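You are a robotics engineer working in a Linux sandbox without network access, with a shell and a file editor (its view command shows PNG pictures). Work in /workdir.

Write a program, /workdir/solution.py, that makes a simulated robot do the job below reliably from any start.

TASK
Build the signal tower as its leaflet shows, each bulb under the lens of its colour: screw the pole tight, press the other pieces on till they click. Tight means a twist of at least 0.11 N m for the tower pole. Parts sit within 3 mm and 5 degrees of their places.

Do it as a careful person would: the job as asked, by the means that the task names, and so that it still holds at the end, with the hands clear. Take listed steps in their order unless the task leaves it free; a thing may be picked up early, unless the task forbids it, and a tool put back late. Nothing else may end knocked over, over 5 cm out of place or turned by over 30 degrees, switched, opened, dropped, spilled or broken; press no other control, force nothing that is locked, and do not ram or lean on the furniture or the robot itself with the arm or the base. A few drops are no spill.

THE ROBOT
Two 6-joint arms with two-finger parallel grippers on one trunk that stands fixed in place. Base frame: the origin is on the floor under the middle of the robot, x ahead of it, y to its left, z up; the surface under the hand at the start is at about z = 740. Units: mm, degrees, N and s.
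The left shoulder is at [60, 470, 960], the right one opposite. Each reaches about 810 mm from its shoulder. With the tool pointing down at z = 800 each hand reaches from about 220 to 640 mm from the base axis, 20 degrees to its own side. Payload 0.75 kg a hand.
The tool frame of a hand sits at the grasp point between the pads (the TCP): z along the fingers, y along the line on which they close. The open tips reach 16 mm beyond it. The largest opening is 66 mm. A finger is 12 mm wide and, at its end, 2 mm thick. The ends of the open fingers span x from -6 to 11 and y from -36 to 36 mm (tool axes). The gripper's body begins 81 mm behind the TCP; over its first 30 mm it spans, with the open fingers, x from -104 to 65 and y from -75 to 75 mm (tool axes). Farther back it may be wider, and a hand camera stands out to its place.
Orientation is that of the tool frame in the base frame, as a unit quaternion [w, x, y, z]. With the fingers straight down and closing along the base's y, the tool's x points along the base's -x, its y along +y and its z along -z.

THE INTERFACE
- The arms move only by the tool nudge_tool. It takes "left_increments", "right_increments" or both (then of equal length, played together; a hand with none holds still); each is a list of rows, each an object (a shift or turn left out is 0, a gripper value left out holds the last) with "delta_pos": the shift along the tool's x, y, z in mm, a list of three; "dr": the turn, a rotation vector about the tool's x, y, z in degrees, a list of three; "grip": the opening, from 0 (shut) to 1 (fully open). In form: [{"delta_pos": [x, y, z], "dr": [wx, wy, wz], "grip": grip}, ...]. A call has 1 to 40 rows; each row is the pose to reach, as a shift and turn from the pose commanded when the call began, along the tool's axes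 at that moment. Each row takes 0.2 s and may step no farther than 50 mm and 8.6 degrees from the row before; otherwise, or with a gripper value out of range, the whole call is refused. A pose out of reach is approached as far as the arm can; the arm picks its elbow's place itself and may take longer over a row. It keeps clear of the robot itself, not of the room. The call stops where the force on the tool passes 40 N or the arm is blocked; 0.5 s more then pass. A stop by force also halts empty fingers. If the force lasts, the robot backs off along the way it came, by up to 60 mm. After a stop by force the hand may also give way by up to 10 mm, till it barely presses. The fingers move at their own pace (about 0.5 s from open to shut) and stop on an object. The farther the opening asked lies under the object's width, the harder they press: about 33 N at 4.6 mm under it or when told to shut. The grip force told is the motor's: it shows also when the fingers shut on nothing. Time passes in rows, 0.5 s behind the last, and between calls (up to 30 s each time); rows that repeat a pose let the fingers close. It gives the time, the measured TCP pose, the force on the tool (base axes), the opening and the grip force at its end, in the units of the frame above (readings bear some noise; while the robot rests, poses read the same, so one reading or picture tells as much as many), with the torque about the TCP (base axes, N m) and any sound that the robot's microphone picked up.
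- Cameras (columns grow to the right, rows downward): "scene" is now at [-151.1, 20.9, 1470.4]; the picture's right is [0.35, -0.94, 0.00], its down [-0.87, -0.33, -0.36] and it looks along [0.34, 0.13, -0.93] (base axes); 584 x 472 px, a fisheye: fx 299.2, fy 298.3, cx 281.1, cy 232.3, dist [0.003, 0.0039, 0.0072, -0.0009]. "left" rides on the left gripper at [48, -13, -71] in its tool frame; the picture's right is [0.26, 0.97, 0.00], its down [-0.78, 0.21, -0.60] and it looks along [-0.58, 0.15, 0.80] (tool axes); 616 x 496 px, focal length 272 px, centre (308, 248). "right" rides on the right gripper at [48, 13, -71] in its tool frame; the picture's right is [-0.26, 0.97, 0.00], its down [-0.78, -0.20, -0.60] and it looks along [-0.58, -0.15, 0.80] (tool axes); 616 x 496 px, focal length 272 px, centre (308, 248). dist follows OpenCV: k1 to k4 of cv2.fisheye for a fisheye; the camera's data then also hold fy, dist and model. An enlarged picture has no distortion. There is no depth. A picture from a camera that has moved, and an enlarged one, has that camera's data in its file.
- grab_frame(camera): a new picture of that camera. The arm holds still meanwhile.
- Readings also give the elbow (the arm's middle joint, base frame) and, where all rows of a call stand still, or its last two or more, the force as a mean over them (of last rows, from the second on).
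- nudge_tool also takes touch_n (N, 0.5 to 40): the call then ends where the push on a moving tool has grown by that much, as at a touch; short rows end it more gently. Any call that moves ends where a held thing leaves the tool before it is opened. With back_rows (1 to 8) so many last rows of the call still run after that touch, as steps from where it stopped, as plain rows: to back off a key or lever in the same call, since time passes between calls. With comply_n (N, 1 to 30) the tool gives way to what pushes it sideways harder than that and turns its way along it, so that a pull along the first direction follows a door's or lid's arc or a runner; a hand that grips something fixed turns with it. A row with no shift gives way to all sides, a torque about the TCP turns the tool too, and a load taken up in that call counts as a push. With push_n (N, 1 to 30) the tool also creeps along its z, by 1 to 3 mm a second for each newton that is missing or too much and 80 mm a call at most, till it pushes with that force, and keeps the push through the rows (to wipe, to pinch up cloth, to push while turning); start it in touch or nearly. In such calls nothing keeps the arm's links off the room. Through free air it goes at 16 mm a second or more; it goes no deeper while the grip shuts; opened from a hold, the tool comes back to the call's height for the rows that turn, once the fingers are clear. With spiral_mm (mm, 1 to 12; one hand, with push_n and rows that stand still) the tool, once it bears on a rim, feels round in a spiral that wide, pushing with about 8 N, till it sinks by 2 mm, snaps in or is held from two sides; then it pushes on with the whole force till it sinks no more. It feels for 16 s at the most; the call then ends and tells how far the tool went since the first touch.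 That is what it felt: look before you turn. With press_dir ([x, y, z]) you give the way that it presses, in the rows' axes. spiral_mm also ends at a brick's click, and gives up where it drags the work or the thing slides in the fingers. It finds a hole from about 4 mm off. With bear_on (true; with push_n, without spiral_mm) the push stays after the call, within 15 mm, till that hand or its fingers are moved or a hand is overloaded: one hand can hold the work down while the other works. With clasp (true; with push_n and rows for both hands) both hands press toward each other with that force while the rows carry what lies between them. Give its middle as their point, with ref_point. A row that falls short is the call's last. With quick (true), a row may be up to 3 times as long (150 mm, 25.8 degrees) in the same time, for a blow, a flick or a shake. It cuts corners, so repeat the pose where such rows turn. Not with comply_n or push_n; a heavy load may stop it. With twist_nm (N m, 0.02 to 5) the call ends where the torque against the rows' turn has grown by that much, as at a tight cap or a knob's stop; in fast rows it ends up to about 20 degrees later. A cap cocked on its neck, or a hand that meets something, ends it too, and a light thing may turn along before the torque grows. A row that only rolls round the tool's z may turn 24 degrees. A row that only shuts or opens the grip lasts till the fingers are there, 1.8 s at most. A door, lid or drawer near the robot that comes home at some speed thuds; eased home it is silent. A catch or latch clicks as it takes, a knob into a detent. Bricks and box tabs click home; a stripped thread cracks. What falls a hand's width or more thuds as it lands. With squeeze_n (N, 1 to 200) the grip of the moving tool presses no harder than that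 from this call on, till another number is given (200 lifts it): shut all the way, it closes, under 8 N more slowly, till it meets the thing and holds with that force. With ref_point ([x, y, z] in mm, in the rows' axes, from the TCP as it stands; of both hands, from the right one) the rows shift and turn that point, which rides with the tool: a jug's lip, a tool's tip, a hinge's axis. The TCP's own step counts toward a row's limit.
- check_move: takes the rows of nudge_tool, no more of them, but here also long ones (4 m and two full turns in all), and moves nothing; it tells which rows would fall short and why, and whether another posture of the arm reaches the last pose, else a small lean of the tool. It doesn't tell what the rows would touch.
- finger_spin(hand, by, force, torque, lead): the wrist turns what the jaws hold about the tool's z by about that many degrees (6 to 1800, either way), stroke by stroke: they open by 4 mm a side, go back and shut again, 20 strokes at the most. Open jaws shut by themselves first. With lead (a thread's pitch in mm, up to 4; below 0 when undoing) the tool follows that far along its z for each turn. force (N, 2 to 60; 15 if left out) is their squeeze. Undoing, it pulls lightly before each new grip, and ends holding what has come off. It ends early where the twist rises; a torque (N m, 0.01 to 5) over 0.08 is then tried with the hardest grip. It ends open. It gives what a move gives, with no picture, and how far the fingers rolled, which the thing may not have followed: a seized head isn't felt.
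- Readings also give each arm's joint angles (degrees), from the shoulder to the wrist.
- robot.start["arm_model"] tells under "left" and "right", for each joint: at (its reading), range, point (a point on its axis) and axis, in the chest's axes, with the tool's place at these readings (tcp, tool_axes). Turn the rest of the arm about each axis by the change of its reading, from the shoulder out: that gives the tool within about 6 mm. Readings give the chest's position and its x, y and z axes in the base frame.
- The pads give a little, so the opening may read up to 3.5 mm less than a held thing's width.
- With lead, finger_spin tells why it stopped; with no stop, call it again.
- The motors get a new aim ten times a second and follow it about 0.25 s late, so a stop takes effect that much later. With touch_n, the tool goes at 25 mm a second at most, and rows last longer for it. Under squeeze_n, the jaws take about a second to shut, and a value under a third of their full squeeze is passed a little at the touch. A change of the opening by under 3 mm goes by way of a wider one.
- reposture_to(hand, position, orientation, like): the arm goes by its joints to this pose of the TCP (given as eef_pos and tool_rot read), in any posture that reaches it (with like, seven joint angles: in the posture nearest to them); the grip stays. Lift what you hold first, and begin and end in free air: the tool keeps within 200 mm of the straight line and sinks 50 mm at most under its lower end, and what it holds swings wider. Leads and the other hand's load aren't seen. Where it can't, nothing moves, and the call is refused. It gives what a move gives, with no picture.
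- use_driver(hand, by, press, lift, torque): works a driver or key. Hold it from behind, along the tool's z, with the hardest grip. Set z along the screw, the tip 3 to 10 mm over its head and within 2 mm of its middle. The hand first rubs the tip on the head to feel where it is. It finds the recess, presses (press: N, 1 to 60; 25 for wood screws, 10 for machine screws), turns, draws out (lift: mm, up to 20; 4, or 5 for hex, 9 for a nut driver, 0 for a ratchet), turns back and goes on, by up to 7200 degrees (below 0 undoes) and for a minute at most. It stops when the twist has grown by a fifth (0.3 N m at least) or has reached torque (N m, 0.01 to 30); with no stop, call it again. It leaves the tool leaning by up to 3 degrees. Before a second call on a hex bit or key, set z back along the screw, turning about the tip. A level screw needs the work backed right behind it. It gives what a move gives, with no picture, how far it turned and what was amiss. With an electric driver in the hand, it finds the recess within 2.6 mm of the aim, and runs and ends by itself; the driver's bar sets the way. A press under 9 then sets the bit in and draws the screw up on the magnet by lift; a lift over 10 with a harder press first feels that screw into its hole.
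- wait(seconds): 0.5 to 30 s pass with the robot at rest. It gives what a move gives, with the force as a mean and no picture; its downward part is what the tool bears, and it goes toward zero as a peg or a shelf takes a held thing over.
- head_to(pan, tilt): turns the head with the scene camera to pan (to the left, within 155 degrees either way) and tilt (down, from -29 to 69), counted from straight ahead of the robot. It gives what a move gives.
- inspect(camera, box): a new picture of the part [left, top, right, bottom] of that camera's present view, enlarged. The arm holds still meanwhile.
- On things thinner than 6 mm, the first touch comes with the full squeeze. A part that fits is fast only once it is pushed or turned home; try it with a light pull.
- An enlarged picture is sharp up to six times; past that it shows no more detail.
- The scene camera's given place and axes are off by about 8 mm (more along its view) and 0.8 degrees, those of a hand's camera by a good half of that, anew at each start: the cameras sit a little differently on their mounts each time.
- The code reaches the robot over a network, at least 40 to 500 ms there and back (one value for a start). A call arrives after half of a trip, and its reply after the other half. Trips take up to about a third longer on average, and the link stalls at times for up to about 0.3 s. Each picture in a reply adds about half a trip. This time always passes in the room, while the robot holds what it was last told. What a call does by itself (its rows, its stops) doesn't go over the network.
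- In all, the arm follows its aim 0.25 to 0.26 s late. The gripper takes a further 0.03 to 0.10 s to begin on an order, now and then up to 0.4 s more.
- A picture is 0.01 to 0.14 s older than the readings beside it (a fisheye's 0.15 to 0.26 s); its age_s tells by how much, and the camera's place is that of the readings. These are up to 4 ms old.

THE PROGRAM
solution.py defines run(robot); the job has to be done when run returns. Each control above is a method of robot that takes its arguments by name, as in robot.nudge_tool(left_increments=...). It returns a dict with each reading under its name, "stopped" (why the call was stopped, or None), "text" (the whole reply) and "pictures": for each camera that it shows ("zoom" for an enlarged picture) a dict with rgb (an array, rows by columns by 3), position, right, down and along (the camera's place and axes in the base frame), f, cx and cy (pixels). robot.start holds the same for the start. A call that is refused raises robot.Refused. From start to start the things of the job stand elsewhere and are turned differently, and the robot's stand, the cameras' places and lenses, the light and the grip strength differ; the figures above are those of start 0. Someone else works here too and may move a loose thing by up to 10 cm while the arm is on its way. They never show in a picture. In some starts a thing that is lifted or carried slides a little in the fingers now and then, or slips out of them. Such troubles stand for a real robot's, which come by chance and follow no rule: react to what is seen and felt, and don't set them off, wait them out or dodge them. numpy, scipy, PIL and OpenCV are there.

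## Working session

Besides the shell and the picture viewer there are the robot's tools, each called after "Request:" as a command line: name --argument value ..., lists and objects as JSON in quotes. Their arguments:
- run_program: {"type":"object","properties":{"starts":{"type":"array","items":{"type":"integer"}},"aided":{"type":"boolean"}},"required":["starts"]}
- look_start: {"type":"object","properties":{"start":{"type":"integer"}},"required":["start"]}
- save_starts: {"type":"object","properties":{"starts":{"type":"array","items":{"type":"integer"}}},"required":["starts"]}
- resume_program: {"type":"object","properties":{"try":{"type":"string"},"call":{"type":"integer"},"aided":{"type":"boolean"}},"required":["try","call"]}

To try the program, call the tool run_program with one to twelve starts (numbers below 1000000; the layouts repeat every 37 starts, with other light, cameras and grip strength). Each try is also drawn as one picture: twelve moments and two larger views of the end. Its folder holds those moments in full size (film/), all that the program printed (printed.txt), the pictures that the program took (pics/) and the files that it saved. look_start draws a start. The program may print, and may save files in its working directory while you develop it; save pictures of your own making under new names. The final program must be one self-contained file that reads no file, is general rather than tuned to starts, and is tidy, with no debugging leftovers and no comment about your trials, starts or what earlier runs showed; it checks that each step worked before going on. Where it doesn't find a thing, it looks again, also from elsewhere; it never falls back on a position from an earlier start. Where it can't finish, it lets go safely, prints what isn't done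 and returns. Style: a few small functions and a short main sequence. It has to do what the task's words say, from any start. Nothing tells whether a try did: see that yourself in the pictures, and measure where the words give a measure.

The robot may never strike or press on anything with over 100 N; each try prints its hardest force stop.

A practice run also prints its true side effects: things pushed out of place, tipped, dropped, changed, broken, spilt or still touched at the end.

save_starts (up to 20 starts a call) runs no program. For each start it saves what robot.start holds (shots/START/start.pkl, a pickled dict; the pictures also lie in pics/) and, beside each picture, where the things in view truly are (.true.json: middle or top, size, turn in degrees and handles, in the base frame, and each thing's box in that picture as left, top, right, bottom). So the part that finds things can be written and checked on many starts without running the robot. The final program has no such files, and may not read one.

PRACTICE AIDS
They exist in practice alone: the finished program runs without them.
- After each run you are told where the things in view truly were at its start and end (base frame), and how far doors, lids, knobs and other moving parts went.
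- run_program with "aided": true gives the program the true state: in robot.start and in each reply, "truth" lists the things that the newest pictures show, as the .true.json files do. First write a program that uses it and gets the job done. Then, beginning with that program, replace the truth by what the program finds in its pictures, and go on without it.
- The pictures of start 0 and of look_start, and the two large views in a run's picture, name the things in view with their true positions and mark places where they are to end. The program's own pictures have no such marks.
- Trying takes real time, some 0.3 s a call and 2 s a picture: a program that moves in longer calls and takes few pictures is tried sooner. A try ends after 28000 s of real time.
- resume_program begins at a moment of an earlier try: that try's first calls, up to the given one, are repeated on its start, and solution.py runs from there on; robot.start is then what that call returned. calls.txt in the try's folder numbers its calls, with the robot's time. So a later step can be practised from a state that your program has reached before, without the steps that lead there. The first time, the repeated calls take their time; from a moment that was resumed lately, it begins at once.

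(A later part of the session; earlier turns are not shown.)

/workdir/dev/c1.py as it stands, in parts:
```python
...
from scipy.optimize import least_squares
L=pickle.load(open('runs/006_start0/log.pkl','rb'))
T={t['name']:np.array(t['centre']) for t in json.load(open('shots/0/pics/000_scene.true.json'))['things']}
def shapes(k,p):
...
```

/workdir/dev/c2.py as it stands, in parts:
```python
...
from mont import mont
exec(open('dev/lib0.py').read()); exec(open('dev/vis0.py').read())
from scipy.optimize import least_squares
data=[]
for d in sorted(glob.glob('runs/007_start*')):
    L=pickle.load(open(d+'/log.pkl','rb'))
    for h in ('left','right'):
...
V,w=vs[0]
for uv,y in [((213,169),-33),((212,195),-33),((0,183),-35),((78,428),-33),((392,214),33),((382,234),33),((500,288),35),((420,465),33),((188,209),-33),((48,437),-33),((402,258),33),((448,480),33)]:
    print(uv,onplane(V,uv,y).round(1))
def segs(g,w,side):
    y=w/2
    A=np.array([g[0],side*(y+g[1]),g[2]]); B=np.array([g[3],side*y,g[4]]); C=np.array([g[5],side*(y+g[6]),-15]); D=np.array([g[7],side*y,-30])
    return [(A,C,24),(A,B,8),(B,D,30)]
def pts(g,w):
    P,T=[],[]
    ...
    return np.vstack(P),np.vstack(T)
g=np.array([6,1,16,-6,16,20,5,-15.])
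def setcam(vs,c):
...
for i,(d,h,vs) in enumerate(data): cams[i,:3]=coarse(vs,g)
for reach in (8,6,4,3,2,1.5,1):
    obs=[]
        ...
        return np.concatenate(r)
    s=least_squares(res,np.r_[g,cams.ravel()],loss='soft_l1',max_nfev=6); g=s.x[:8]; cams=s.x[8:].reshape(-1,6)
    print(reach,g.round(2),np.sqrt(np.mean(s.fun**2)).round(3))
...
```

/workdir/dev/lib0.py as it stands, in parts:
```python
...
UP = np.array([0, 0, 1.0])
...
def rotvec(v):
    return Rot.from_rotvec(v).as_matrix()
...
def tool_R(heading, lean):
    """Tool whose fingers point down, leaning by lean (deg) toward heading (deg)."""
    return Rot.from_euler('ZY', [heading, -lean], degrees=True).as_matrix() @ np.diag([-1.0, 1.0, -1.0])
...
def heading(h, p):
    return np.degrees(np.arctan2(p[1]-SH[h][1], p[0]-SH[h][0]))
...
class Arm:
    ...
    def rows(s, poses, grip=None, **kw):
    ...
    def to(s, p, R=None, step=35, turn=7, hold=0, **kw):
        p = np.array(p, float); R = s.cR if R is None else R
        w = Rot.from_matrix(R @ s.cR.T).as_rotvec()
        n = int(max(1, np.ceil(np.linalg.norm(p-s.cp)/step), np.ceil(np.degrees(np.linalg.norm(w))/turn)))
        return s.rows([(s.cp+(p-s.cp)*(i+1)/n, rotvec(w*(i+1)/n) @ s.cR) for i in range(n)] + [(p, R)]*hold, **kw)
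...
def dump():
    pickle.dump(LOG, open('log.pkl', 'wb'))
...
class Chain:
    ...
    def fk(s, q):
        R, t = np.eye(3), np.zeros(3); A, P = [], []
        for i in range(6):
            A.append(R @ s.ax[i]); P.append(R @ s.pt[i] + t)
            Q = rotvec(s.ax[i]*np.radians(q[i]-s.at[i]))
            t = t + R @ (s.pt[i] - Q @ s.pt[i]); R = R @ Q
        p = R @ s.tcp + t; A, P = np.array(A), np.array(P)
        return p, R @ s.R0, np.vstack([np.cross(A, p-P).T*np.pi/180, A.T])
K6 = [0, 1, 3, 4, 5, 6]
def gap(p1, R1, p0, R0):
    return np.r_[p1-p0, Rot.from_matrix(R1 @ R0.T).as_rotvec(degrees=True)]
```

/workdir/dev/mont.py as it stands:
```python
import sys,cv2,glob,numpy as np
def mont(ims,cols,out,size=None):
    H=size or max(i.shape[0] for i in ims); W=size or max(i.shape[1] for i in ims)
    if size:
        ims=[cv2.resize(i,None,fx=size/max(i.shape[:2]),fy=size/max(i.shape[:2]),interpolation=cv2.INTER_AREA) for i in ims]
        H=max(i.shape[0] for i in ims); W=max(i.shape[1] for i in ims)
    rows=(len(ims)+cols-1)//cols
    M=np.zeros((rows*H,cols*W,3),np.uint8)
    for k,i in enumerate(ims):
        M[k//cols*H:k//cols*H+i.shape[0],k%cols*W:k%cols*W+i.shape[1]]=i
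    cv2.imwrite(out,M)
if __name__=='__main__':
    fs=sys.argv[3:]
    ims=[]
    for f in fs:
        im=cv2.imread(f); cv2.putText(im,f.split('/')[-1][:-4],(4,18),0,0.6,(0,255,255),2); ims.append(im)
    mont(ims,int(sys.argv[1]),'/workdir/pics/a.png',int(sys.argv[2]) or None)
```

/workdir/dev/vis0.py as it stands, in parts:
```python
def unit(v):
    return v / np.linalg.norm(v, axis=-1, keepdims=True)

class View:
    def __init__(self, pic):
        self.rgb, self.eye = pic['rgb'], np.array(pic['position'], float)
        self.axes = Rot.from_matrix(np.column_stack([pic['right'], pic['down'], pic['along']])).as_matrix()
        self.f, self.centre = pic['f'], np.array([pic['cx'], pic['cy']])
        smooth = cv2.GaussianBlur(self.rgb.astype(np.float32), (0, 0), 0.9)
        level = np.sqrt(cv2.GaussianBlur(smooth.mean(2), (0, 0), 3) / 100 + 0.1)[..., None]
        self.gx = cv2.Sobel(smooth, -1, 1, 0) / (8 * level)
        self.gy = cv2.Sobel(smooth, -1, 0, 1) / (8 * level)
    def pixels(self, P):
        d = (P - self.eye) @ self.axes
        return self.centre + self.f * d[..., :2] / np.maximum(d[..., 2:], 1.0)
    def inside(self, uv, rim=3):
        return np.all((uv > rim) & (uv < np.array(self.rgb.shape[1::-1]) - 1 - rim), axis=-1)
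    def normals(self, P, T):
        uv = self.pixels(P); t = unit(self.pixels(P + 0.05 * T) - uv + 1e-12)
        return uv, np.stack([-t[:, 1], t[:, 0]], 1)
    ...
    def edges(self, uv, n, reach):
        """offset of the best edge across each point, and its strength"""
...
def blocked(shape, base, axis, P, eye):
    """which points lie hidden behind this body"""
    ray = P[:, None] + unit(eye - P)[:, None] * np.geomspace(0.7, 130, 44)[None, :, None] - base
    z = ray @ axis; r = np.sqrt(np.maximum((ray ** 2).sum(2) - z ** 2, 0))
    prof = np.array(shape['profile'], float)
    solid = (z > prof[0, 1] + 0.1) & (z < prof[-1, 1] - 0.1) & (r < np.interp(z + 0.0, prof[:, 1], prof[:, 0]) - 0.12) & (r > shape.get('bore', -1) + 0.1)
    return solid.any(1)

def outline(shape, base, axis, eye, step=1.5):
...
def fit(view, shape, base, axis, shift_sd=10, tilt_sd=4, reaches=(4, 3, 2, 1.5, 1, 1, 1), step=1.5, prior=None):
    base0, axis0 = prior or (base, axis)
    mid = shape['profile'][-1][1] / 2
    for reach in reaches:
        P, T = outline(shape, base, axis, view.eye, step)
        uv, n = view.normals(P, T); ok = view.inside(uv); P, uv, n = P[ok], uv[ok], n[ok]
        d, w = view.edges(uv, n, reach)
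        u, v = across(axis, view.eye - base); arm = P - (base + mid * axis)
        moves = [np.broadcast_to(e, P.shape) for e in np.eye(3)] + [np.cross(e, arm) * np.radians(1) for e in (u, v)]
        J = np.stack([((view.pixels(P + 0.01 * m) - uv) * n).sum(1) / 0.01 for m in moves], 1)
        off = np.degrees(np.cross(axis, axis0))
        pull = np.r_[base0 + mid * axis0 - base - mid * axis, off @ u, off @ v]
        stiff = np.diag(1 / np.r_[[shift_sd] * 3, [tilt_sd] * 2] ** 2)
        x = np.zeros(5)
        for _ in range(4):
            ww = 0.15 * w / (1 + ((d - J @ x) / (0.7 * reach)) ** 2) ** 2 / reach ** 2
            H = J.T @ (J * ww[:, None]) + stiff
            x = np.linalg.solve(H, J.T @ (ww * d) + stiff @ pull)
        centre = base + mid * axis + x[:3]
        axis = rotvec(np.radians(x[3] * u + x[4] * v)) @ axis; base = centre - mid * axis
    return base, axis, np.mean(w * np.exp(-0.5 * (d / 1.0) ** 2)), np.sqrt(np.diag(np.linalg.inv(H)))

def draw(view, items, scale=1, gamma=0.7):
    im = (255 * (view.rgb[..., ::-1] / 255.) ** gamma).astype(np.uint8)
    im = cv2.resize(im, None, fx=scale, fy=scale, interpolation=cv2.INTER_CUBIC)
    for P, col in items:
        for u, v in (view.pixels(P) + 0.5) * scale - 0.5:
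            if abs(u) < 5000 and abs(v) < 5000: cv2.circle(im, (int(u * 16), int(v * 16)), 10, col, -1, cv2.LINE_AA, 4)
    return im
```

View /workdir/pics/a.png

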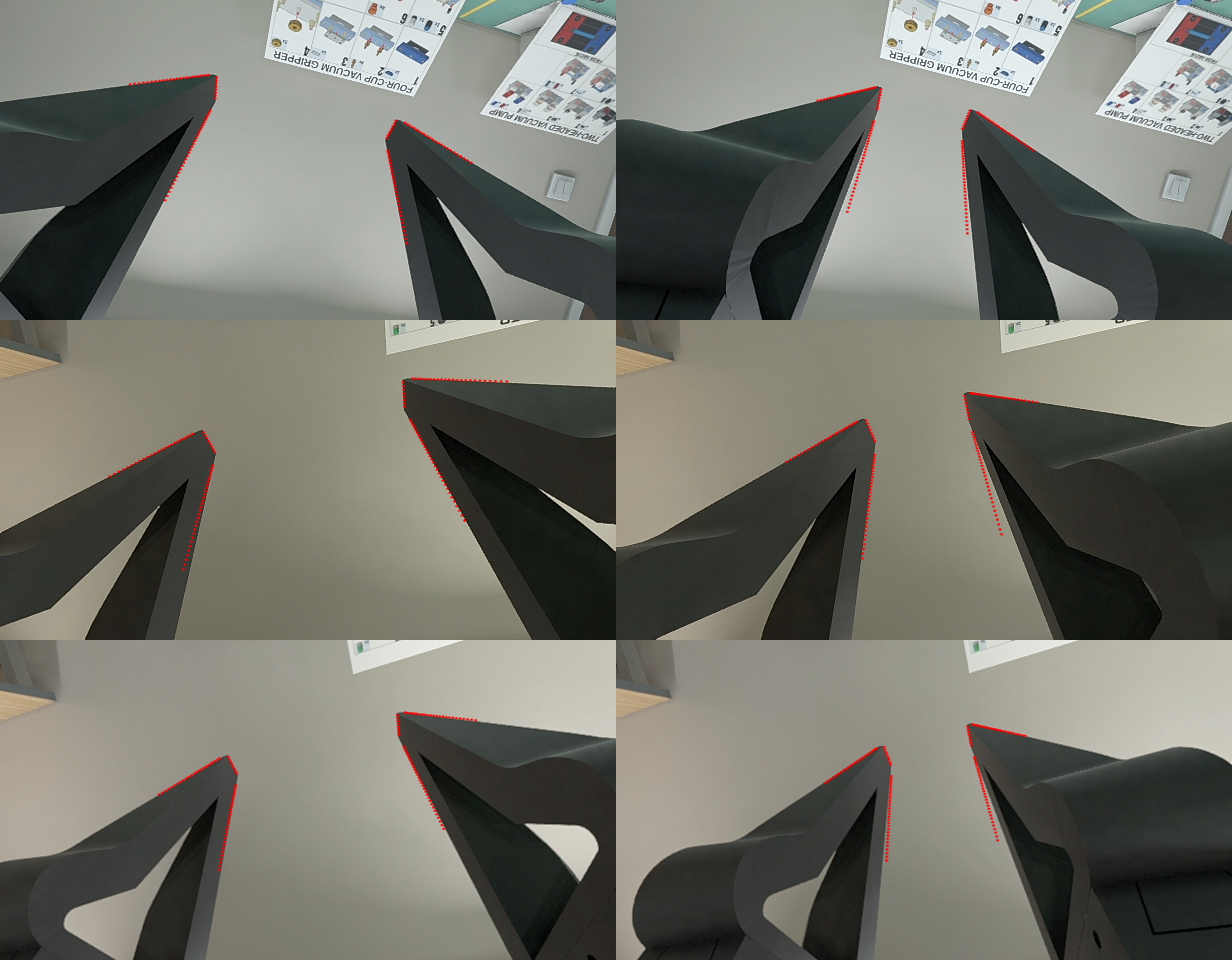

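```bash
cd /workdir; python3 - <<'EOF'
s=open('dev/c2.py').read()
i=s.index('def segs'); j=s.index('def pts')
s=s[:i]+'''def segs(g,w,side):
    y=w/2; g=g[:10] if side>0 else g[10:]
    A=np.array([g[0],side*(y+g[1]),g[2]]); B=np.array([g[3],side*(y+g[8]),g[4]]); C=np.array([g[5],side*(y+g[6]),-15]); D=np.array([g[7],side*(y+g[9]),-30])
    return [(A,C,24),(A,B,8),(B,D,30)]
'''+s[j:]
s=s.replace("g=np.array([6,1,16,-6,16,20,5,-15.])","g=np.array([8,0,16,-2,16,16,12,-8,0,1]*2,float)").replace("x[:8]","x[:20]").replace("x[8:]","x[20:]").replace("(8,6,4,3,2,1.5,1)","(8,8,6,6,4,3,2,1.5,1,1)").replace("max_nfev=6","max_nfev=10")
s=s.replace("for uv,y in [","for uv,y in [] and [")
open('dev/c2.py','w').write(s)
EOF
python3 dev/c2.py | tail -17
```

```text
2 [  9.68  -0.24  16.75  -0.34  15.82  15.2   15.84 -17.15  -0.56   4.12   9.8    0.93  16.62  -0.13  15.46  15.58  16.13 -16.9    0.56   5.21] 0.162
1.5 [  9.69  -0.28  16.74  -0.33  15.82  15.19  15.81 -17.16  -0.6    4.09   9.81   0.98  16.61  -0.12  15.42  15.6   16.12 -16.88   0.62   5.24] 0.18
1 [  9.69  -0.39  16.75  -0.34  15.85  15.15  15.87 -17.2   -0.71   4.03   9.82   1.09  16.61  -0.1   15.4   15.63  16.13 -16.82   0.72   5.3 ] 0.221
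1 [  9.69  -0.39  16.68  -0.33  15.8   15.15  15.8  -17.16  -0.7    4.02   9.82   1.08  16.55  -0.1   15.34  15.61  16.12 -16.8    0.72   5.29] 0.221
[[ 4.  -0.5 -1.8 -0.1 -0.2 -0.1]
 [-6.6  2.9 -1.4  0.   0.1  0.2]
 [ 6.7 -1.4 -6.5 -0.1  0.4  0. ]
 [-3.   2.7  0.9 -0.3 -0.4  0. ]
 [-0.8  4.7  1.9  0.5  0.5 -0.1]
 [-4.3 -0.7  4.9 -0.1 -0.1  0.1]
 [ 0.4 -0.4  3.7 -0.1  0.2 -0. ]
 [ 0.2 -0.7 -1.3  0.1 -0.1  0.2]
 [-0.  -2.9  3.5 -0.1 -0.1  0.4]
 [ 5.8 -0.3 -7.4  0.5 -0.3  0.5]
 [ 2.6  2.8 -3.7  0.9  0.  -0.2]
 [-3.4 -4.9  3.4  0.2  0.2  0. ]]
[ 0.1  0.1 -0.3  0.1  0.   0.1]
```

View /workdir/pics/a.png

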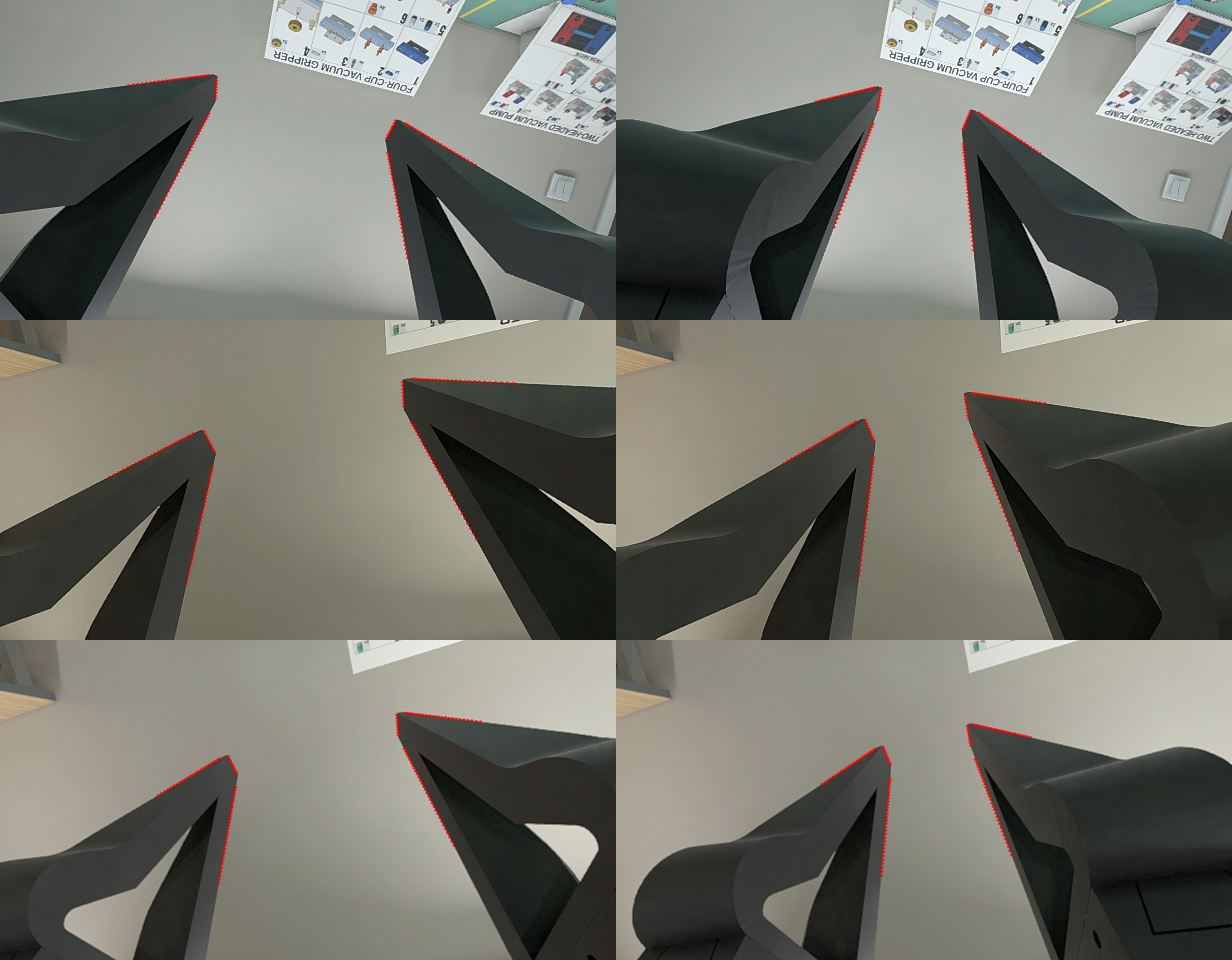

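```bash
cd /workdir; cat > dev/e4.py <<'EOF'
def run(robot):
    R = Arm(robot, 'right'); L = Arm(robot, 'left')
    L.to([300, 480, 1050], tool_R(0, 10))
    C = Chain(robot, 'right'); rng = np.random.default_rng(1); out = []
    t0 = time.time()
    for p0, lean in (([500, -50, 900.], 30), ([360, -200, 850.], 20)):
        p0 = np.array(p0); Rt = tool_R(heading('right', p0), lean)
        R.to(p0 + [0, 0, 50], Rt); R.to(p0, Rt)
        J = C.fk(R.q[K6])[2]
        def row(dq, base_p, base_R):
            d = J @ dq
            return base_p + d[:3], rotvec(np.radians(d[3:])) @ base_R
        for method in ('int', 'jump', 'dith2', 'dith4'):
            for trial in range(4):
                tgt = p0 + rng.normal(0, 2.5, 3); errs = []; es = []
                for it in range(6 if method in ('int', 'jump') else 3):
                    if method == 'int':
                        g = gap(tgt, Rt, R.p, R.R)
                        R.rows([(R.cp + g[:3], rotvec(np.radians(g[3:])) @ R.cR)])
                    elif method == 'jump':
                        need = np.linalg.solve(J, gap(tgt, Rt, R.p, R.R)); e = np.linalg.solve(J, gap(R.cp, R.cR, R.p, R.R))
                        dq = need.copy()
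                        if need[1] > 0.04: dq[1] += max(0, 0.5 - e[1])
                        elif need[1] < -0.04: dq[1] += min(0, -1.4 - e[1])
                        R.rows([row(dq, R.cp, R.cR)])
                    else:
                        g = gap(tgt, Rt, R.p, R.R) if it else gap(tgt, Rt, R.cp, R.cR)
                        bp, bR = R.cp + g[:3], rotvec(np.radians(g[3:])) @ R.cR
                        amp = np.array([0.35, 1.9, -0.9, 0, 0, 0]); N = 20
                        sg = [(-1) ** k if method == 'dith2' else (-1) ** (k // 2) for k in range(N)]
                        R.rows([row(amp * sg[k] * (1 - 0.7 * k / N), bp, bR) for k in range(N)] + [(bp, bR)])
                    errs.append(R.p - tgt); es.append(np.linalg.solve(J, gap(R.cp, R.cR, R.p, R.R)))
                out.append(dict(p0=p0, method=method, errs=np.array(errs), es=np.array(es)))
    pickle.dump(out, open('settle.pkl', 'wb')); print('real', time.time() - t0)
EOF
cat dev/lib0.py dev/e4.py > solution.py
```

```text
(no output)
```

Request:
run_program --starts '[0,9]' --aided true

```text
start 0: the program ran to its end; ended at 325 s after 149 calls; force stops 0; side effects: none; picture: runs/008_start0/film.png
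truly, at the start (base frame, mm): foot collar middle [464.0, -174.0, 747.0], turned -175.0 degrees; tower pole middle [478.0, -255.0, 772.0], turned 47.0 degrees; terminal housing middle [476.0, 74.0, 765.0], turned -47.0 degrees; green bulb middle [308.0, -198.0, 754.0], turned -117.0 degrees; green lens middle [299.0, 83.0, 767.0], turned -170.0 degrees; amber bulb middle [359.0, 260.0, 754.0], turned -138.0 degrees; amber lens middle [279.0, -32.0, 767.0], turned 15.0 degrees; red bulb middle [381.0, 139.0, 754.0], turned -112.0 degrees; red lens middle [289.0, -313.0, 767.0], turned 15.0 degrees; tower buzzer middle [433.0, -333.0, 756.0], turned 148.0 degrees; top cover middle [296.0, 224.0, 748.0], turned -97.0 degrees; tower foot middle [430.0, -75.0, 758.0], turned -90.0 degrees; clamp plate middle [680.0, 355.0, 744.0], turned 0.0 degrees; signal tower leaflet middle [690.0, -135.0, 873.0], turned -91.0 degrees
truly, at the end (base frame, mm): foot collar middle [464.0, -174.0, 747.0], turned -175.0 degrees; tower pole middle [478.0, -255.0, 772.0], turned 47.0 degrees; terminal housing middle [476.0, 74.0, 765.0], turned -47.0 degrees; green bulb middle [308.0, -198.0, 754.0], turned -117.0 degrees; green lens middle [299.0, 83.0, 767.0], turned -170.0 degrees; amber bulb middle [359.0, 260.0, 754.0], turned -138.0 degrees; amber lens middle [279.0, -32.0, 767.0], turned 15.0 degrees; red bulb middle [381.0, 139.0, 754.0], turned -112.0 degrees; red lens middle [289.0, -313.0, 767.0], turned 15.0 degrees; tower buzzer middle [433.0, -333.0, 756.0], turned 148.0 degrees; top cover middle [296.0, 224.0, 748.0], turned -97.0 degrees; tower foot middle [430.0, -75.0, 758.0], turned -90.0 degrees; signal tower leaflet middle [690.0, -135.0, 873.0], turned -91.0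 degrees
real 261.82396245002747

start 9: the program ran to its end; ended at 313 s after 149 calls; force stops 0; side effects: none; picture: runs/008_start9/film.png
truly, at the start (base frame, mm): foot collar middle [515.0, 281.0, 747.0], turned -160.0 degrees; tower pole middle [433.0, 15.0, 772.0], turned -120.0 degrees; terminal housing middle [408.0, 141.0, 765.0], turned -171.0 degrees; green bulb middle [482.0, -183.0, 754.0], turned -10.0 degrees; green lens middle [341.0, 210.0, 767.0], turned -92.0 degrees; amber bulb middle [438.0, -46.0, 754.0], turned -166.0 degrees; amber lens middle [552.0, -232.0, 767.0], turned 83.0 degrees; red bulb middle [358.0, 70.0, 754.0], turned -177.0 degrees; red lens middle [391.0, -270.0, 767.0], turned 175.0 degrees; tower buzzer middle [514.0, 106.0, 756.0], turned 70.0 degrees; top cover middle [600.0, 104.0, 748.0], turned -148.0 degrees; tower foot middle [530.0, -75.0, 758.0], turned -90.0 degrees
truly, at the end (base frame, mm): foot collar middle [515.0, 281.0, 747.0], turned -160.0 degrees; tower pole middle [433.0, 15.0, 772.0], turned -120.0 degrees; terminal housing middle [408.0, 141.0, 765.0], turned -171.0 degrees; green bulb middle [482.0, -183.0, 754.0], turned -10.0 degrees; green lens middle [341.0, 210.0, 767.0], turned -92.0 degrees; amber bulb middle [438.0, -46.0, 754.0], turned -166.0 degrees; amber lens middle [552.0, -232.0, 767.0], turned 83.0 degrees; red bulb middle [358.0, 70.0, 754.0], turned -177.0 degrees; red lens middle [391.0, -270.0, 767.0], turned 175.0 degrees; tower buzzer middle [514.0, 106.0, 756.0], turned 70.0 degrees; top cover middle [600.0, 104.0, 748.0], turned -148.0 degrees; tower foot middle [530.0, -75.0, 758.0], turned -90.0 degrees; hose coupling middle [630.0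, 465.0, 752.0], turned -90.0 degrees
real 252.14536690711975
```

```bash
cd /workdir; python3 - <<'EOF'
import pickle,glob,numpy as np
np.set_printoptions(suppress=True,linewidth=250,precision=1)
for d in sorted(glob.glob('runs/008*')):
    O=pickle.load(open(d+'/settle.pkl','rb'))
    for i in range(0,len(O),4):
        print(d[-6:],O[i]['p0'][0],O[i]['method'],' | '.join(' '.join('%.1f'%v for v in np.linalg.norm(o['errs'],axis=1)) for o in O[i:i+4]))
for o in O[4:8]: print(np.hstack([o['errs'],o['es']]).round(2).tolist())
EOF
```

```text
start0 500.0 int 2.3 3.3 2.0 1.5 1.8 1.6 | 7.4 7.9 7.3 4.6 1.3 2.6 | 2.0 2.8 4.8 6.5 5.0 4.3 | 2.4 1.3 1.0 1.6 3.2 1.3
start0 500.0 jump 2.6 3.4 3.9 1.3 2.8 3.5 | 2.2 0.4 1.7 2.4 3.9 4.7 | 2.7 0.8 1.6 2.3 1.4 5.7 | 5.4 4.0 1.5 1.1 1.3 1.5
start0 500.0 dith2 12.0 2.0 3.5 | 3.7 2.8 4.4 | 4.3 3.7 6.9 | 1.0 6.7 6.4
start0 500.0 dith4 6.9 0.7 0.4 | 8.0 0.7 1.7 | 6.8 4.4 2.0 | 8.9 1.6 1.4
start0 360.0 int 2.1 3.6 3.7 0.7 1.9 1.9 | 2.3 3.7 3.4 1.9 1.4 1.9 | 3.5 0.7 2.4 2.8 1.1 0.8 | 2.3 2.1 2.5 2.3 2.0 2.6
start0 360.0 jump 3.9 1.5 2.8 3.4 2.0 0.7 | 1.4 1.7 1.4 1.4 1.3 0.6 | 4.6 1.0 3.3 1.5 1.2 2.5 | 2.2 1.1 1.2 1.9 2.4 2.4
start0 360.0 dith2 3.0 0.8 0.6 | 1.4 2.3 3.8 | 2.1 3.5 1.4 | 1.1 2.2 1.0
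start0 360.0 dith4 2.1 1.1 1.0 | 2.1 1.2 1.2 | 1.6 1.3 1.7 | 1.3 0.8 2.0
start9 500.0 int 7.7 2.6 4.1 6.0 7.0 7.6 | 5.0 2.6 0.5 3.6 4.1 5.0 | 3.3 3.0 3.0 4.5 1.2 2.5 | 1.8 0.7 2.0 3.6 2.7 2.7
start9 500.0 jump 2.6 1.1 1.3 1.5 1.5 1.0 | 2.5 2.2 3.1 1.8 0.7 2.3 | 2.4 0.5 0.9 1.9 1.3 0.9 | 2.8 1.3 1.7 1.7 1.1 1.2
start9 500.0 dith2 13.3 2.5 5.0 | 5.1 2.9 2.3 | 3.9 7.3 4.9 | 2.7 5.6 3.7
start9 500.0 dith4 7.2 1.7 3.6 | 5.2 2.6 2.3 | 5.5 2.5 2.0 | 5.9 1.6 1.9
start9 360.0 int 3.9 4.4 3.3 2.6 2.5 2.8 | 3.1 1.1 1.0 1.3 2.1 1.3 | 4.2 3.4 2.9 1.6 1.3 2.1 | 4.8 1.8 2.6 1.8 3.8 2.0
start9 360.0 jump 3.6 0.4 5.6 3.3 0.3 5.8 | 4.9 1.6 0.9 2.3 3.6 3.9 | 5.3 3.1 4.6 1.4 5.9 4.8 | 1.4 4.8 2.5 3.7 1.3 4.4
start9 360.0 dith2 1.3 1.0 1.5 | 0.8 1.2 3.2 | 4.1 1.5 0.6 | 3.1 2.6 0.9
start9 360.0 dith4 1.8 0.8 2.1 | 1.8 1.0 0.9 | 1.5 1.2 3.1 | 1.5 1.5 2.1
[[1.34, 1.81, 1.31, -0.0, -1.58, -0.05, -0.47, -0.01, 0.3], [0.54, 0.41, 0.81, -0.02, -1.58, 0.04, -0.35, 0.07, 0.31], [-1.26, 0.01, 0.21, -0.03, -1.54, 0.13, -0.69, -0.38, 0.57], [0.24, -1.39, 0.61, -0.06, -1.43, 0.11, -0.07, -0.65, -0.12], [0.04, 1.21, 0.81, -0.1, 0.65, -0.18, -0.24, 0.04, -0.02], [-0.96, 0.01, -0.39, -0.13, 0.77, -0.48, -0.39, 0.23, 0.14]]
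[[-0.6, -1.5, -1.97, -0.03, 0.73, -0.66, -0.54, 0.04, 0.5], [1.8, -1.0, 0.83, 0.05, 0.53, -0.03, -0.05, -0.66, 0.0], [1.7, 1.9, 1.83, 0.13, -1.57, 0.48, -0.52, -0.54, 0.36], [0.2, -0.3, -1.77, 0.23, -1.67, 0.3, -0.8, -0.26, 0.82], [0.2, -0.6, -0.27, 0.27, -1.59, 0.07, -0.75, -0.02, 0.84], [-1.3, -1.7, -0.77, 0.24, 0.7, -0.31, -0.5, -0.2, 0.58]]
[[2.05, 0.34, 1.28, 0.28, -1.73, 0.57, -0.18, -0.89, 0.4], [-0.25, 0.44, -0.12, 0.26, -1.74, 0.55, -0.3, -0.81, 0.04], [-0.65, 0.64, 0.08, 0.15, -1.57, 0.16, -0.17, -0.26, -0.04], [-1.55, -0.26, -1.12, 0.07, 0.63, -0.24, -0.18, -0.12, -0.01], [-0.95, 0.24, -0.82, 0.06, 0.56, -0.21, -0.5, -0.31, 0.34], [-0.55, 0.34, -0.62, 0.02, -1.48, -0.15, -0.59, -0.44, 0.58]]
[[1.49, -2.34, 0.38, 0.21, 0.76, -0.62, -0.28, 0.02, 0.32], [1.09, 0.46, -0.62, 0.22, 0.44, -0.15, -0.13, -0.23, 0.31], [0.79, 1.36, -0.72, 0.21, -1.75, 0.31, -0.3, -0.34, 0.52], [0.69, 1.46, -0.52, 0.22, -2.07, 0.76, -0.58, -0.43, 0.64], [-0.81, 0.16, 0.78, 0.19, -1.97, 0.79, -0.73, -0.65, 0.64], [0.29, -0.14, -1.12, 0.15, 0.47, 0.57, -0.44, -0.27, 0.55]]
```

```bash
cd /workdir; python3 - <<'EOF'
s=open('dev/vis0.py').read()
s=s.replace('''    def __init__(self, pic):
        self.rgb, self.eye = pic['rgb'], np.array(pic['position'], float)
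        self.axes = Rot.from_matrix(np.column_stack([pic['right'], pic['down'], pic['along']])).as_matrix()
''','''    def __init__(self, pic, mount=None, opening=None):
        self.rgb, self.eye = pic['rgb'], np.array(pic['position'], float)
        self.axes = Rot.from_matrix(np.column_stack([pic['right'], pic['down'], pic['along']])).as_matrix()
        if mount is not None: self.eye, self.axes = mount
        self.hulls = finger_hulls(opening) if opening is not None else []
        self.bodies = []
''')
s=s.replace('''    def normals(self''','''    def hidden(self, P):
        out = np.zeros(len(P), bool)
        for planes in self.hulls:
            start, rate = planes[:, :3] @ self.eye + planes[:, 3] - 0.6, (P - self.eye) @ planes[:, :3].T
            t = -start / np.where(np.abs(rate) < 1e-9, 1e-9, rate)
            out |= np.where(rate < 0, t, 0).max(1) < np.where(rate >= 0, t, 1).min(1).clip(max=1)
        for shape, base, axis in self.bodies:
            out |= blocked(shape, base, axis, P, self.eye)
        return out
    def normals(self''')
s=s.replace("ok = view.inside(uv); P","ok = view.inside(uv) & ~view.hidden(P); P")
s+='''
from scipy.spatial import ConvexHull
TIP_NEAR, TIP_FAR = np.array([9.75, 0.35, 16.6]), np.array([-0.2, 0, 15.6])
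BACK_NEAR, BACK_FAR = np.array([15.4, 16, -15]), np.array([-17, 4.65, -30])
FINGER = [np.array([TIP_NEAR, TIP_FAR, [9.75, 2, 16], [0, 2, 16], [20, 29, -41], [20, 5.8, -41], [-28, 7.7, -60], [-28, 30, -60], [20, 7.7, -60]]),
          np.array([[x, y, z] for y in (6, 36) for x, z in ((20, -41), (29, -44), (32, -52), (30, -62), (0, -62))])]
def finger_hulls(opening):
    return [ConvexHull((pts + [0, opening / 2, 0]) * [1, side, 1]).equations for side in (1, -1) for pts in FINGER]
def finger_edges(opening):
    P, T = [], []
    for side in (1, -1):
        for a, b, n in ((TIP_NEAR, BACK_NEAR, 24), (TIP_NEAR, TIP_FAR, 8), (TIP_FAR, BACK_FAR, 30)):
            P.append((a + np.linspace(0.12, 0.9, n)[:, None] * (b - a) + [0, opening / 2, 0]) * [1, side, 1])
            T.append(np.tile(unit(b - a) * [1, side, 1], (n, 1)))
    return np.vstack(P), np.vstack(T)
def nominal_mount(h):
    s = 1 if h == 'right' else -1
    al = unit(np.array([-.577, -.153*s, .802])); ri = np.array([-.256*s, .967, 0]); ri = unit(ri - al*(ri @ al))
    return np.array([48, 12.8*s, -71.]), np.column_stack([ri, np.cross(al, ri), al])
def calibrate(shots, mount):
    eye, axes = mount
    views = [(View(pic, mount), *finger_edges(w)) for pic, w in shots]
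    G = np.stack(np.meshgrid(*[np.arange(-12, 12.1, 1.5)] * 3), -1).reshape(-1, 3); sc = 0
    for V, P, T in views:
        n = V.normals(P, T)[1]; gray = cv2.GaussianBlur(V.rgb.astype(np.float32).mean(2), (0, 0), 3)
        q = V.pixels(P[None] - G[:, None])
        a, b = (cv2.remap(gray, (q + s * n).astype(np.float32), None, 1, borderMode=cv2.BORDER_REPLICATE) for s in (4, -4))
        sc = sc + np.minimum(np.abs(a - b), 60).mean(1)
    eye = eye + G[sc.argmax()]; turn = np.zeros(3)
    for reach in (6, 4, 3, 2, 1.5, 1, 1):
        J, D, W = [], [], []
        for V, P, T in views:
            V.eye, V.axes = eye, rotvec(np.radians(turn)) @ axes
            uv, n = V.normals(P, T); d, w = V.edges(uv, n, reach)
            moves = [-np.broadcast_to(e, P.shape) for e in np.eye(3)] + [-np.cross(e, P - eye) * np.radians(1) for e in np.eye(3)]
            J.append(np.stack([((V.pixels(P + 0.01 * m) - uv) * n).sum(1) / 0.01 for m in moves], 1)); D.append(d); W.append(w ** 3)
        J, D, W = np.vstack(J), np.concatenate(D), np.concatenate(W); x = np.zeros(6)
        stiff = np.diag([0, 0, 0, 5, 5, 5.])
        for _ in range(4):
            ww = W / (1 + ((D - J @ x) / reach) ** 2) / reach ** 2
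            x = np.linalg.solve(J.T @ (J * ww[:, None]) + stiff, J.T @ (ww * D) - stiff @ np.r_[0, 0, 0, turn])
        eye, turn = eye + x[:3], turn + x[3:]
    return (eye, rotvec(np.radians(turn)) @ axes), np.mean(np.abs(D) < 0.8)

def edge_maps(view):
    if not hasattr(view, 'maps'):
        view.maps = []
        for a in np.arange(8) * np.pi / 8:
            c, s = np.cos(a), np.sin(a)
            g = np.linalg.norm(view.gx * c + view.gy * s, axis=2) - np.linalg.norm(view.gy * c - view.gx * s, axis=2)
            g = np.maximum(g, 0).astype(np.float32); g = cv2.dilate(g / (g + 4), np.ones((3, 3)))
            view.maps.append(cv2.GaussianBlur(g, (0, 0), 1.2)[::2, ::2])
    return view.maps

def locate(view, shape, base, axis, spread=30, deep=15, tries=4, tilt_sd=3):
    maps = edge_maps(view); found = []
    mid = base + axis * shape['profile'][-1][1] / 2; ray = unit(mid - view.eye); depth = (mid - view.eye) @ view.axes[:, 2]
    k = int(spread * view.f / depth / 2) + 1; H, W = maps[0].shape
    pad = [np.pad(m, 2 * k, constant_values=0.1) for m in maps]
    for dz in np.linspace(-deep, deep, 2 * int(np.ceil(deep / (0.05 * depth))) + 1):
        b = base + dz * ray; P, T = outline(shape, b, axis, view.eye, 2.0); keep = ~view.hidden(P); uv, n = view.normals(P[keep], T[keep])
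        bins = np.round(np.arctan2(n[:, 1], n[:, 0]) * 8 / np.pi).astype(int) % 8
        total = np.zeros((2 * k + 1, 2 * k + 1), np.float32)
        for (u, v), o in zip(np.round(uv / 2).astype(int), bins):
            if -k <= u < W + k and -k <= v < H + k: total += pad[o][v + k:v + 3 * k + 1, u + k:u + 3 * k + 1]
        total /= len(uv)
        for v, u in np.argwhere(total == cv2.dilate(total, np.ones((5, 5)))):
            found.append((total[v, u], b + view.axes[:, :2] @ [u - k, v - k] * 2 * (depth + dz) / view.f))
    found.sort(key=lambda f: -f[0]); picked = []
    for sc, b in found:
        if len(picked) < tries and all(np.linalg.norm(b - o) > 3 for o in picked): picked.append(b)
    return max((fit(view, shape, b, axis, 10, tilt_sd) for b in picked), key=lambda r: r[2])

def stack(h, base=25):
    return dict(profile=[(base, 0), (25, 25 - base), (25, h), (21, h + .01), (21, h + 4.5), (20.2, h + 5.5), (3.4, h + 5.51), (3.4, h + 13)][(base == 25):], rings=[(base, 0), (25, h), (20.2, h + 5.5), (3, h + 13)])
SHAPES = dict(
    foot=dict(profile=[(50, 0), (50, 11), (49, 12), (13, 12.01), (13, 22), (5.5, 22.01), (5.5, 36)], rings=[(50, 0), (49.6, 11.6), (5, 36)]),
    collar=dict(profile=[(28, 0), (28, 10), (23.5, 15)], rings=[(28, 0), (28, 10), (23.5, 15), (16, 15)], bore=16),
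    pole=dict(profile=[(12.5, 0), (12.5, 63.3), (11.8, 64)], rings=[(12.5, 0), (12.2, 63.7), (6.5, 64)]),
    housing=stack(37.5, 22), lens=stack(42),
    buzzer=dict(profile=[(25, 0), (25, 26.5), (21, 26.51), (21, 32)], rings=[(25, 0), (25, 26.5), (20.6, 31.8)]),
    cover=dict(profile=[(25, 0), (25, 11), (18, 14), (1, 16)], rings=[(25, 0), (25, 11)]),
    bulb=dict(profile=[(9, 0), (9, 10), (8.4, 10.01), (8.4, 23), (7, 26), (3, 28)], rings=[(9, 0), (9, 10), (8.2, 23.5)]))
'''
open('dev/vis0.py','w').write(s)
EOF
cat > dev/c3.py <<'EOF'
import sys,glob; sys.path.insert(0,'dev')
from mont import mont
exec(open('dev/lib0.py').read()); exec(open('dev/vis0.py').read())
M={}
for d in sorted(glob.glob('runs/007_start*')):
    L=pickle.load(open(d+'/log.pkl','rb'))
    for h in ('left','right'):
        m,q=calibrate([(l['pic'],l['arms'][h]['w']) for l in L if l['cam']==h and l['tag']!='g0.0'],nominal_mount(h))
        m1,q1=calibrate([(l['pic'],l['arms'][h]['w']) for l in L if l['cam']==h and l['tag']=='g1'],nominal_mount(h))
        print((m[0]-nominal_mount(h)[0]).round(1),round(q,2),(m1[0]-m[0]).round(1))
        if d.endswith('t0'): M[h]=m
L=pickle.load(open('runs/006_start0/log.pkl','rb'))
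T={t['name']:np.array(t['centre']) for t in json.load(open('shots/0/pics/000_scene.true.json'))['things']}
ims=[]
for l in L[9:]:
    n=l['tag'].replace(' zoom',''); h=l['cam']; a=l['arms'][h]; S=SHAPES[n.split()[-1]]
    V=View(l['pic'],M[h],a['w']); b0=a['R'].T@(np.r_[T[n][:2],740]-a['p']); a0=a['R'].T@UP
    t=time.time(); b,ax,sc,sd=locate(V,S,b0,a0); t=time.time()-t
    print(l['tag'],h,(a['R']@(b-b0)).round(1),np.degrees(np.cross(ax,a0)).round(1),round(sc,2),sd.round(2),round(t,2))
    if 'zoom' in l['tag']: ims.append(draw(V,[(outline(S,b,ax,V.eye)[0],(0,0,255))]))
mont(ims[:9],3,'pics/a.png',600)
EOF
python3 dev/c3.py
```

```text
[ 4.1 -0.1 -1.7] 1.0 [-0.1 -0.  -0.1]
[-6.6  3.3 -1.4] 1.0 [-0.   0.   0.1]
[ 6.8 -0.9 -6.3] 0.98 [-0.2  0.1  0.1]
[-3.1  3.1  0.9] 1.0 [-0.1  0.2 -0. ]
[-0.8  5.1  2.1] 1.0 [ 0.  -0.2  0.1]
[-4.3 -0.3  4.9] 1.0 [-0.   0.1  0. ]
[0.5 0.  3.8] 1.0 [-0.  -0.1 -0. ]
[ 0.2 -0.3 -1.3] 1.0 [-0.   0.1  0. ]
[ 0.  -2.6  3.6] 1.0 [-0.1  0.   0. ]
[ 5.8 -0.  -7.4] 1.0 [-0.1 -0.1 -0.2]
[ 2.6  3.2 -3.6] 1.0 [-0.1 -0.2  0.1]
[-3.4 -4.6  3.5] 1.0 [ 0.   0.1 -0.1]
tower foot right [-1.7 -9.6  1.2] [ 2.6 -2.  -1. ] 0.62 [0.19 0.24 0.61 0.61 0.68] 0.46
tower foot right [  1.8 -10.9   0.5] [ 1.5 -2.5 -0.7] 0.65 [0.13 0.19 0.51 0.45 0.45] 0.45
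tower foot zoom right [ 2.5 -9.3 -2.3] [ 0.3 -0.7 -0.1] 0.53 [0.46 0.23 0.87 0.48 0.63] 0.49
foot collar right [-2.5 -8.7 -0.3] [ 1.6  0.2 -0.6] 0.69 [0.24 0.21 1.03 1.15 0.91] 0.51
foot collar right [  0.6 -11.1  -0.9] [ 1.1  0.2 -0.5] 0.66 [0.18 0.21 0.87 0.96 0.76] 0.54
foot collar zoom right [  0.2 -11.3  -0.1] [ 0.9 -0.3 -0.4] 0.48 [0.08 0.11 0.39 0.46 0.41] 0.5
tower pole right [-3.6 -6.9 -2.1] [ 2.5 -1.6 -1. ] 0.71 [0.53 0.28 1.49 0.46 0.84] 0.4
tower pole right [-0.8 -9.8 -2.2] [ 2.  -1.4 -0.9] 0.71 [0.41 0.28 1.1  0.38 0.75] 0.46
tower pole zoom right [-0.1 -9.9 -1. ] [ 1.3 -0.1 -0.6] 0.58 [0.18 0.13 0.45 0.18 0.35] 0.58
tower buzzer right [-3.7 -7.4 -2.7] [ 1.8 -0.9 -0.7] 0.72 [0.27 0.23 0.95 0.8  0.8 ] 0.56
tower buzzer right [ -1.9 -10.9  -3.3] [ 1.2 -0.9 -0.6] 0.73 [0.21 0.21 0.74 0.68 0.68] 0.48
tower buzzer zoom right [ -2.5 -10.9  -2.6] [ 1.4 -1.3 -0.7] 0.61 [0.1  0.08 0.31 0.28 0.31] 0.48
red lens right [-2.7 -8.1 -4.4] [ 0.8  1.2 -0.3] 0.67 [0.22 0.2  0.75 0.52 0.5 ] 0.44
red lens right [  2.1 -12.5  -3.9] [-0.6  1.5  0.3] 0.66 [0.17 0.2  0.59 0.45 0.45] 0.45
red lens zoom right [  0.9 -12.4  -4. ] [ 0.3 -1.4 -0.2] 0.59 [0.12 0.11 0.29 0.2  0.26] 0.65
green bulb right [ 2.6 -9.  -4.3] [-0.2 -0.3  0.1] 0.49 [1.   0.76 4.96 2.11 2.79] 0.39
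green bulb right [10.2 -8.6 -9.8] [ 0.5 -0.3 -0.3] 0.49 [0.64 0.88 4.31 1.82 1.98] 0.38
green bulb zoom right [  3.9 -12.5  -1.6] [ 0.2  0.3 -0.1] 0.31 [0.17 0.19 1.18 0.75 1.6 ] 1.58
terminal housing left [ 0.4  0.9 -3.2] [ 0.6  0.  -0.2] 0.61 [0.62 0.26 1.22 0.94 1.13] 0.43
terminal housing left [-1.2 -0.1 -3. ] [ 0.1 -0.1 -0.1] 0.6 [0.49 0.22 0.97 0.84 0.96] 0.46
terminal housing zoom left [-1.4  0.6 -2. ] [ 0.5 -0.4 -0.2] 0.58 [0.2  0.09 0.39 0.36 0.39] 0.48
top cover left [-1.6  1.1 -0.1] [-0.  -0.3  0. ] 0.81 [0.35 0.23 1.37 1.57 1.26] 0.39
top cover left [-2.8  0.5  0. ] [-0.  -0.5  0. ] 0.8 [0.27 0.2  1.12 1.3  1.04] 0.41
top cover zoom left [-2.6  0.4  0.4] [-0.  -0.4  0. ] 0.66 [0.14 0.08 0.51 0.48 0.43] 0.41
amber bulb left [-0.1 -0.2 -2.3] [ 0.  -0.3 -0. ] 0.62 [1.15 0.41 4.46 1.68 2.66] 0.38
amber bulb left [-2.  -0.7 -0.5] [ 0.   0.1 -0. ] 0.61 [0.78 0.36 3.4  1.48 2.59] 0.37
amber bulb zoom left [-1.9 -0.1  0. ] [ 0.3 -0.1 -0.2] 0.42 [0.19 0.09 0.97 0.49 0.81] 0.61
green lens left [ 0.2  0.3 -3.3] [ 0.7  2.7 -0.2] 0.67 [0.29 0.19 0.79 0.59 0.53] 0.46
green lens left [-0.9 -0.9 -3.7] [ 0.2  3.  -0.1] 0.63 [0.25 0.17 0.67 0.55 0.5 ] 0.51
green lens zoom left [-1.  -0.3 -3.7] [ 0.1  0.4 -0.1] 0.53 [0.09 0.08 0.26 0.25 0.19] 0.53
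```

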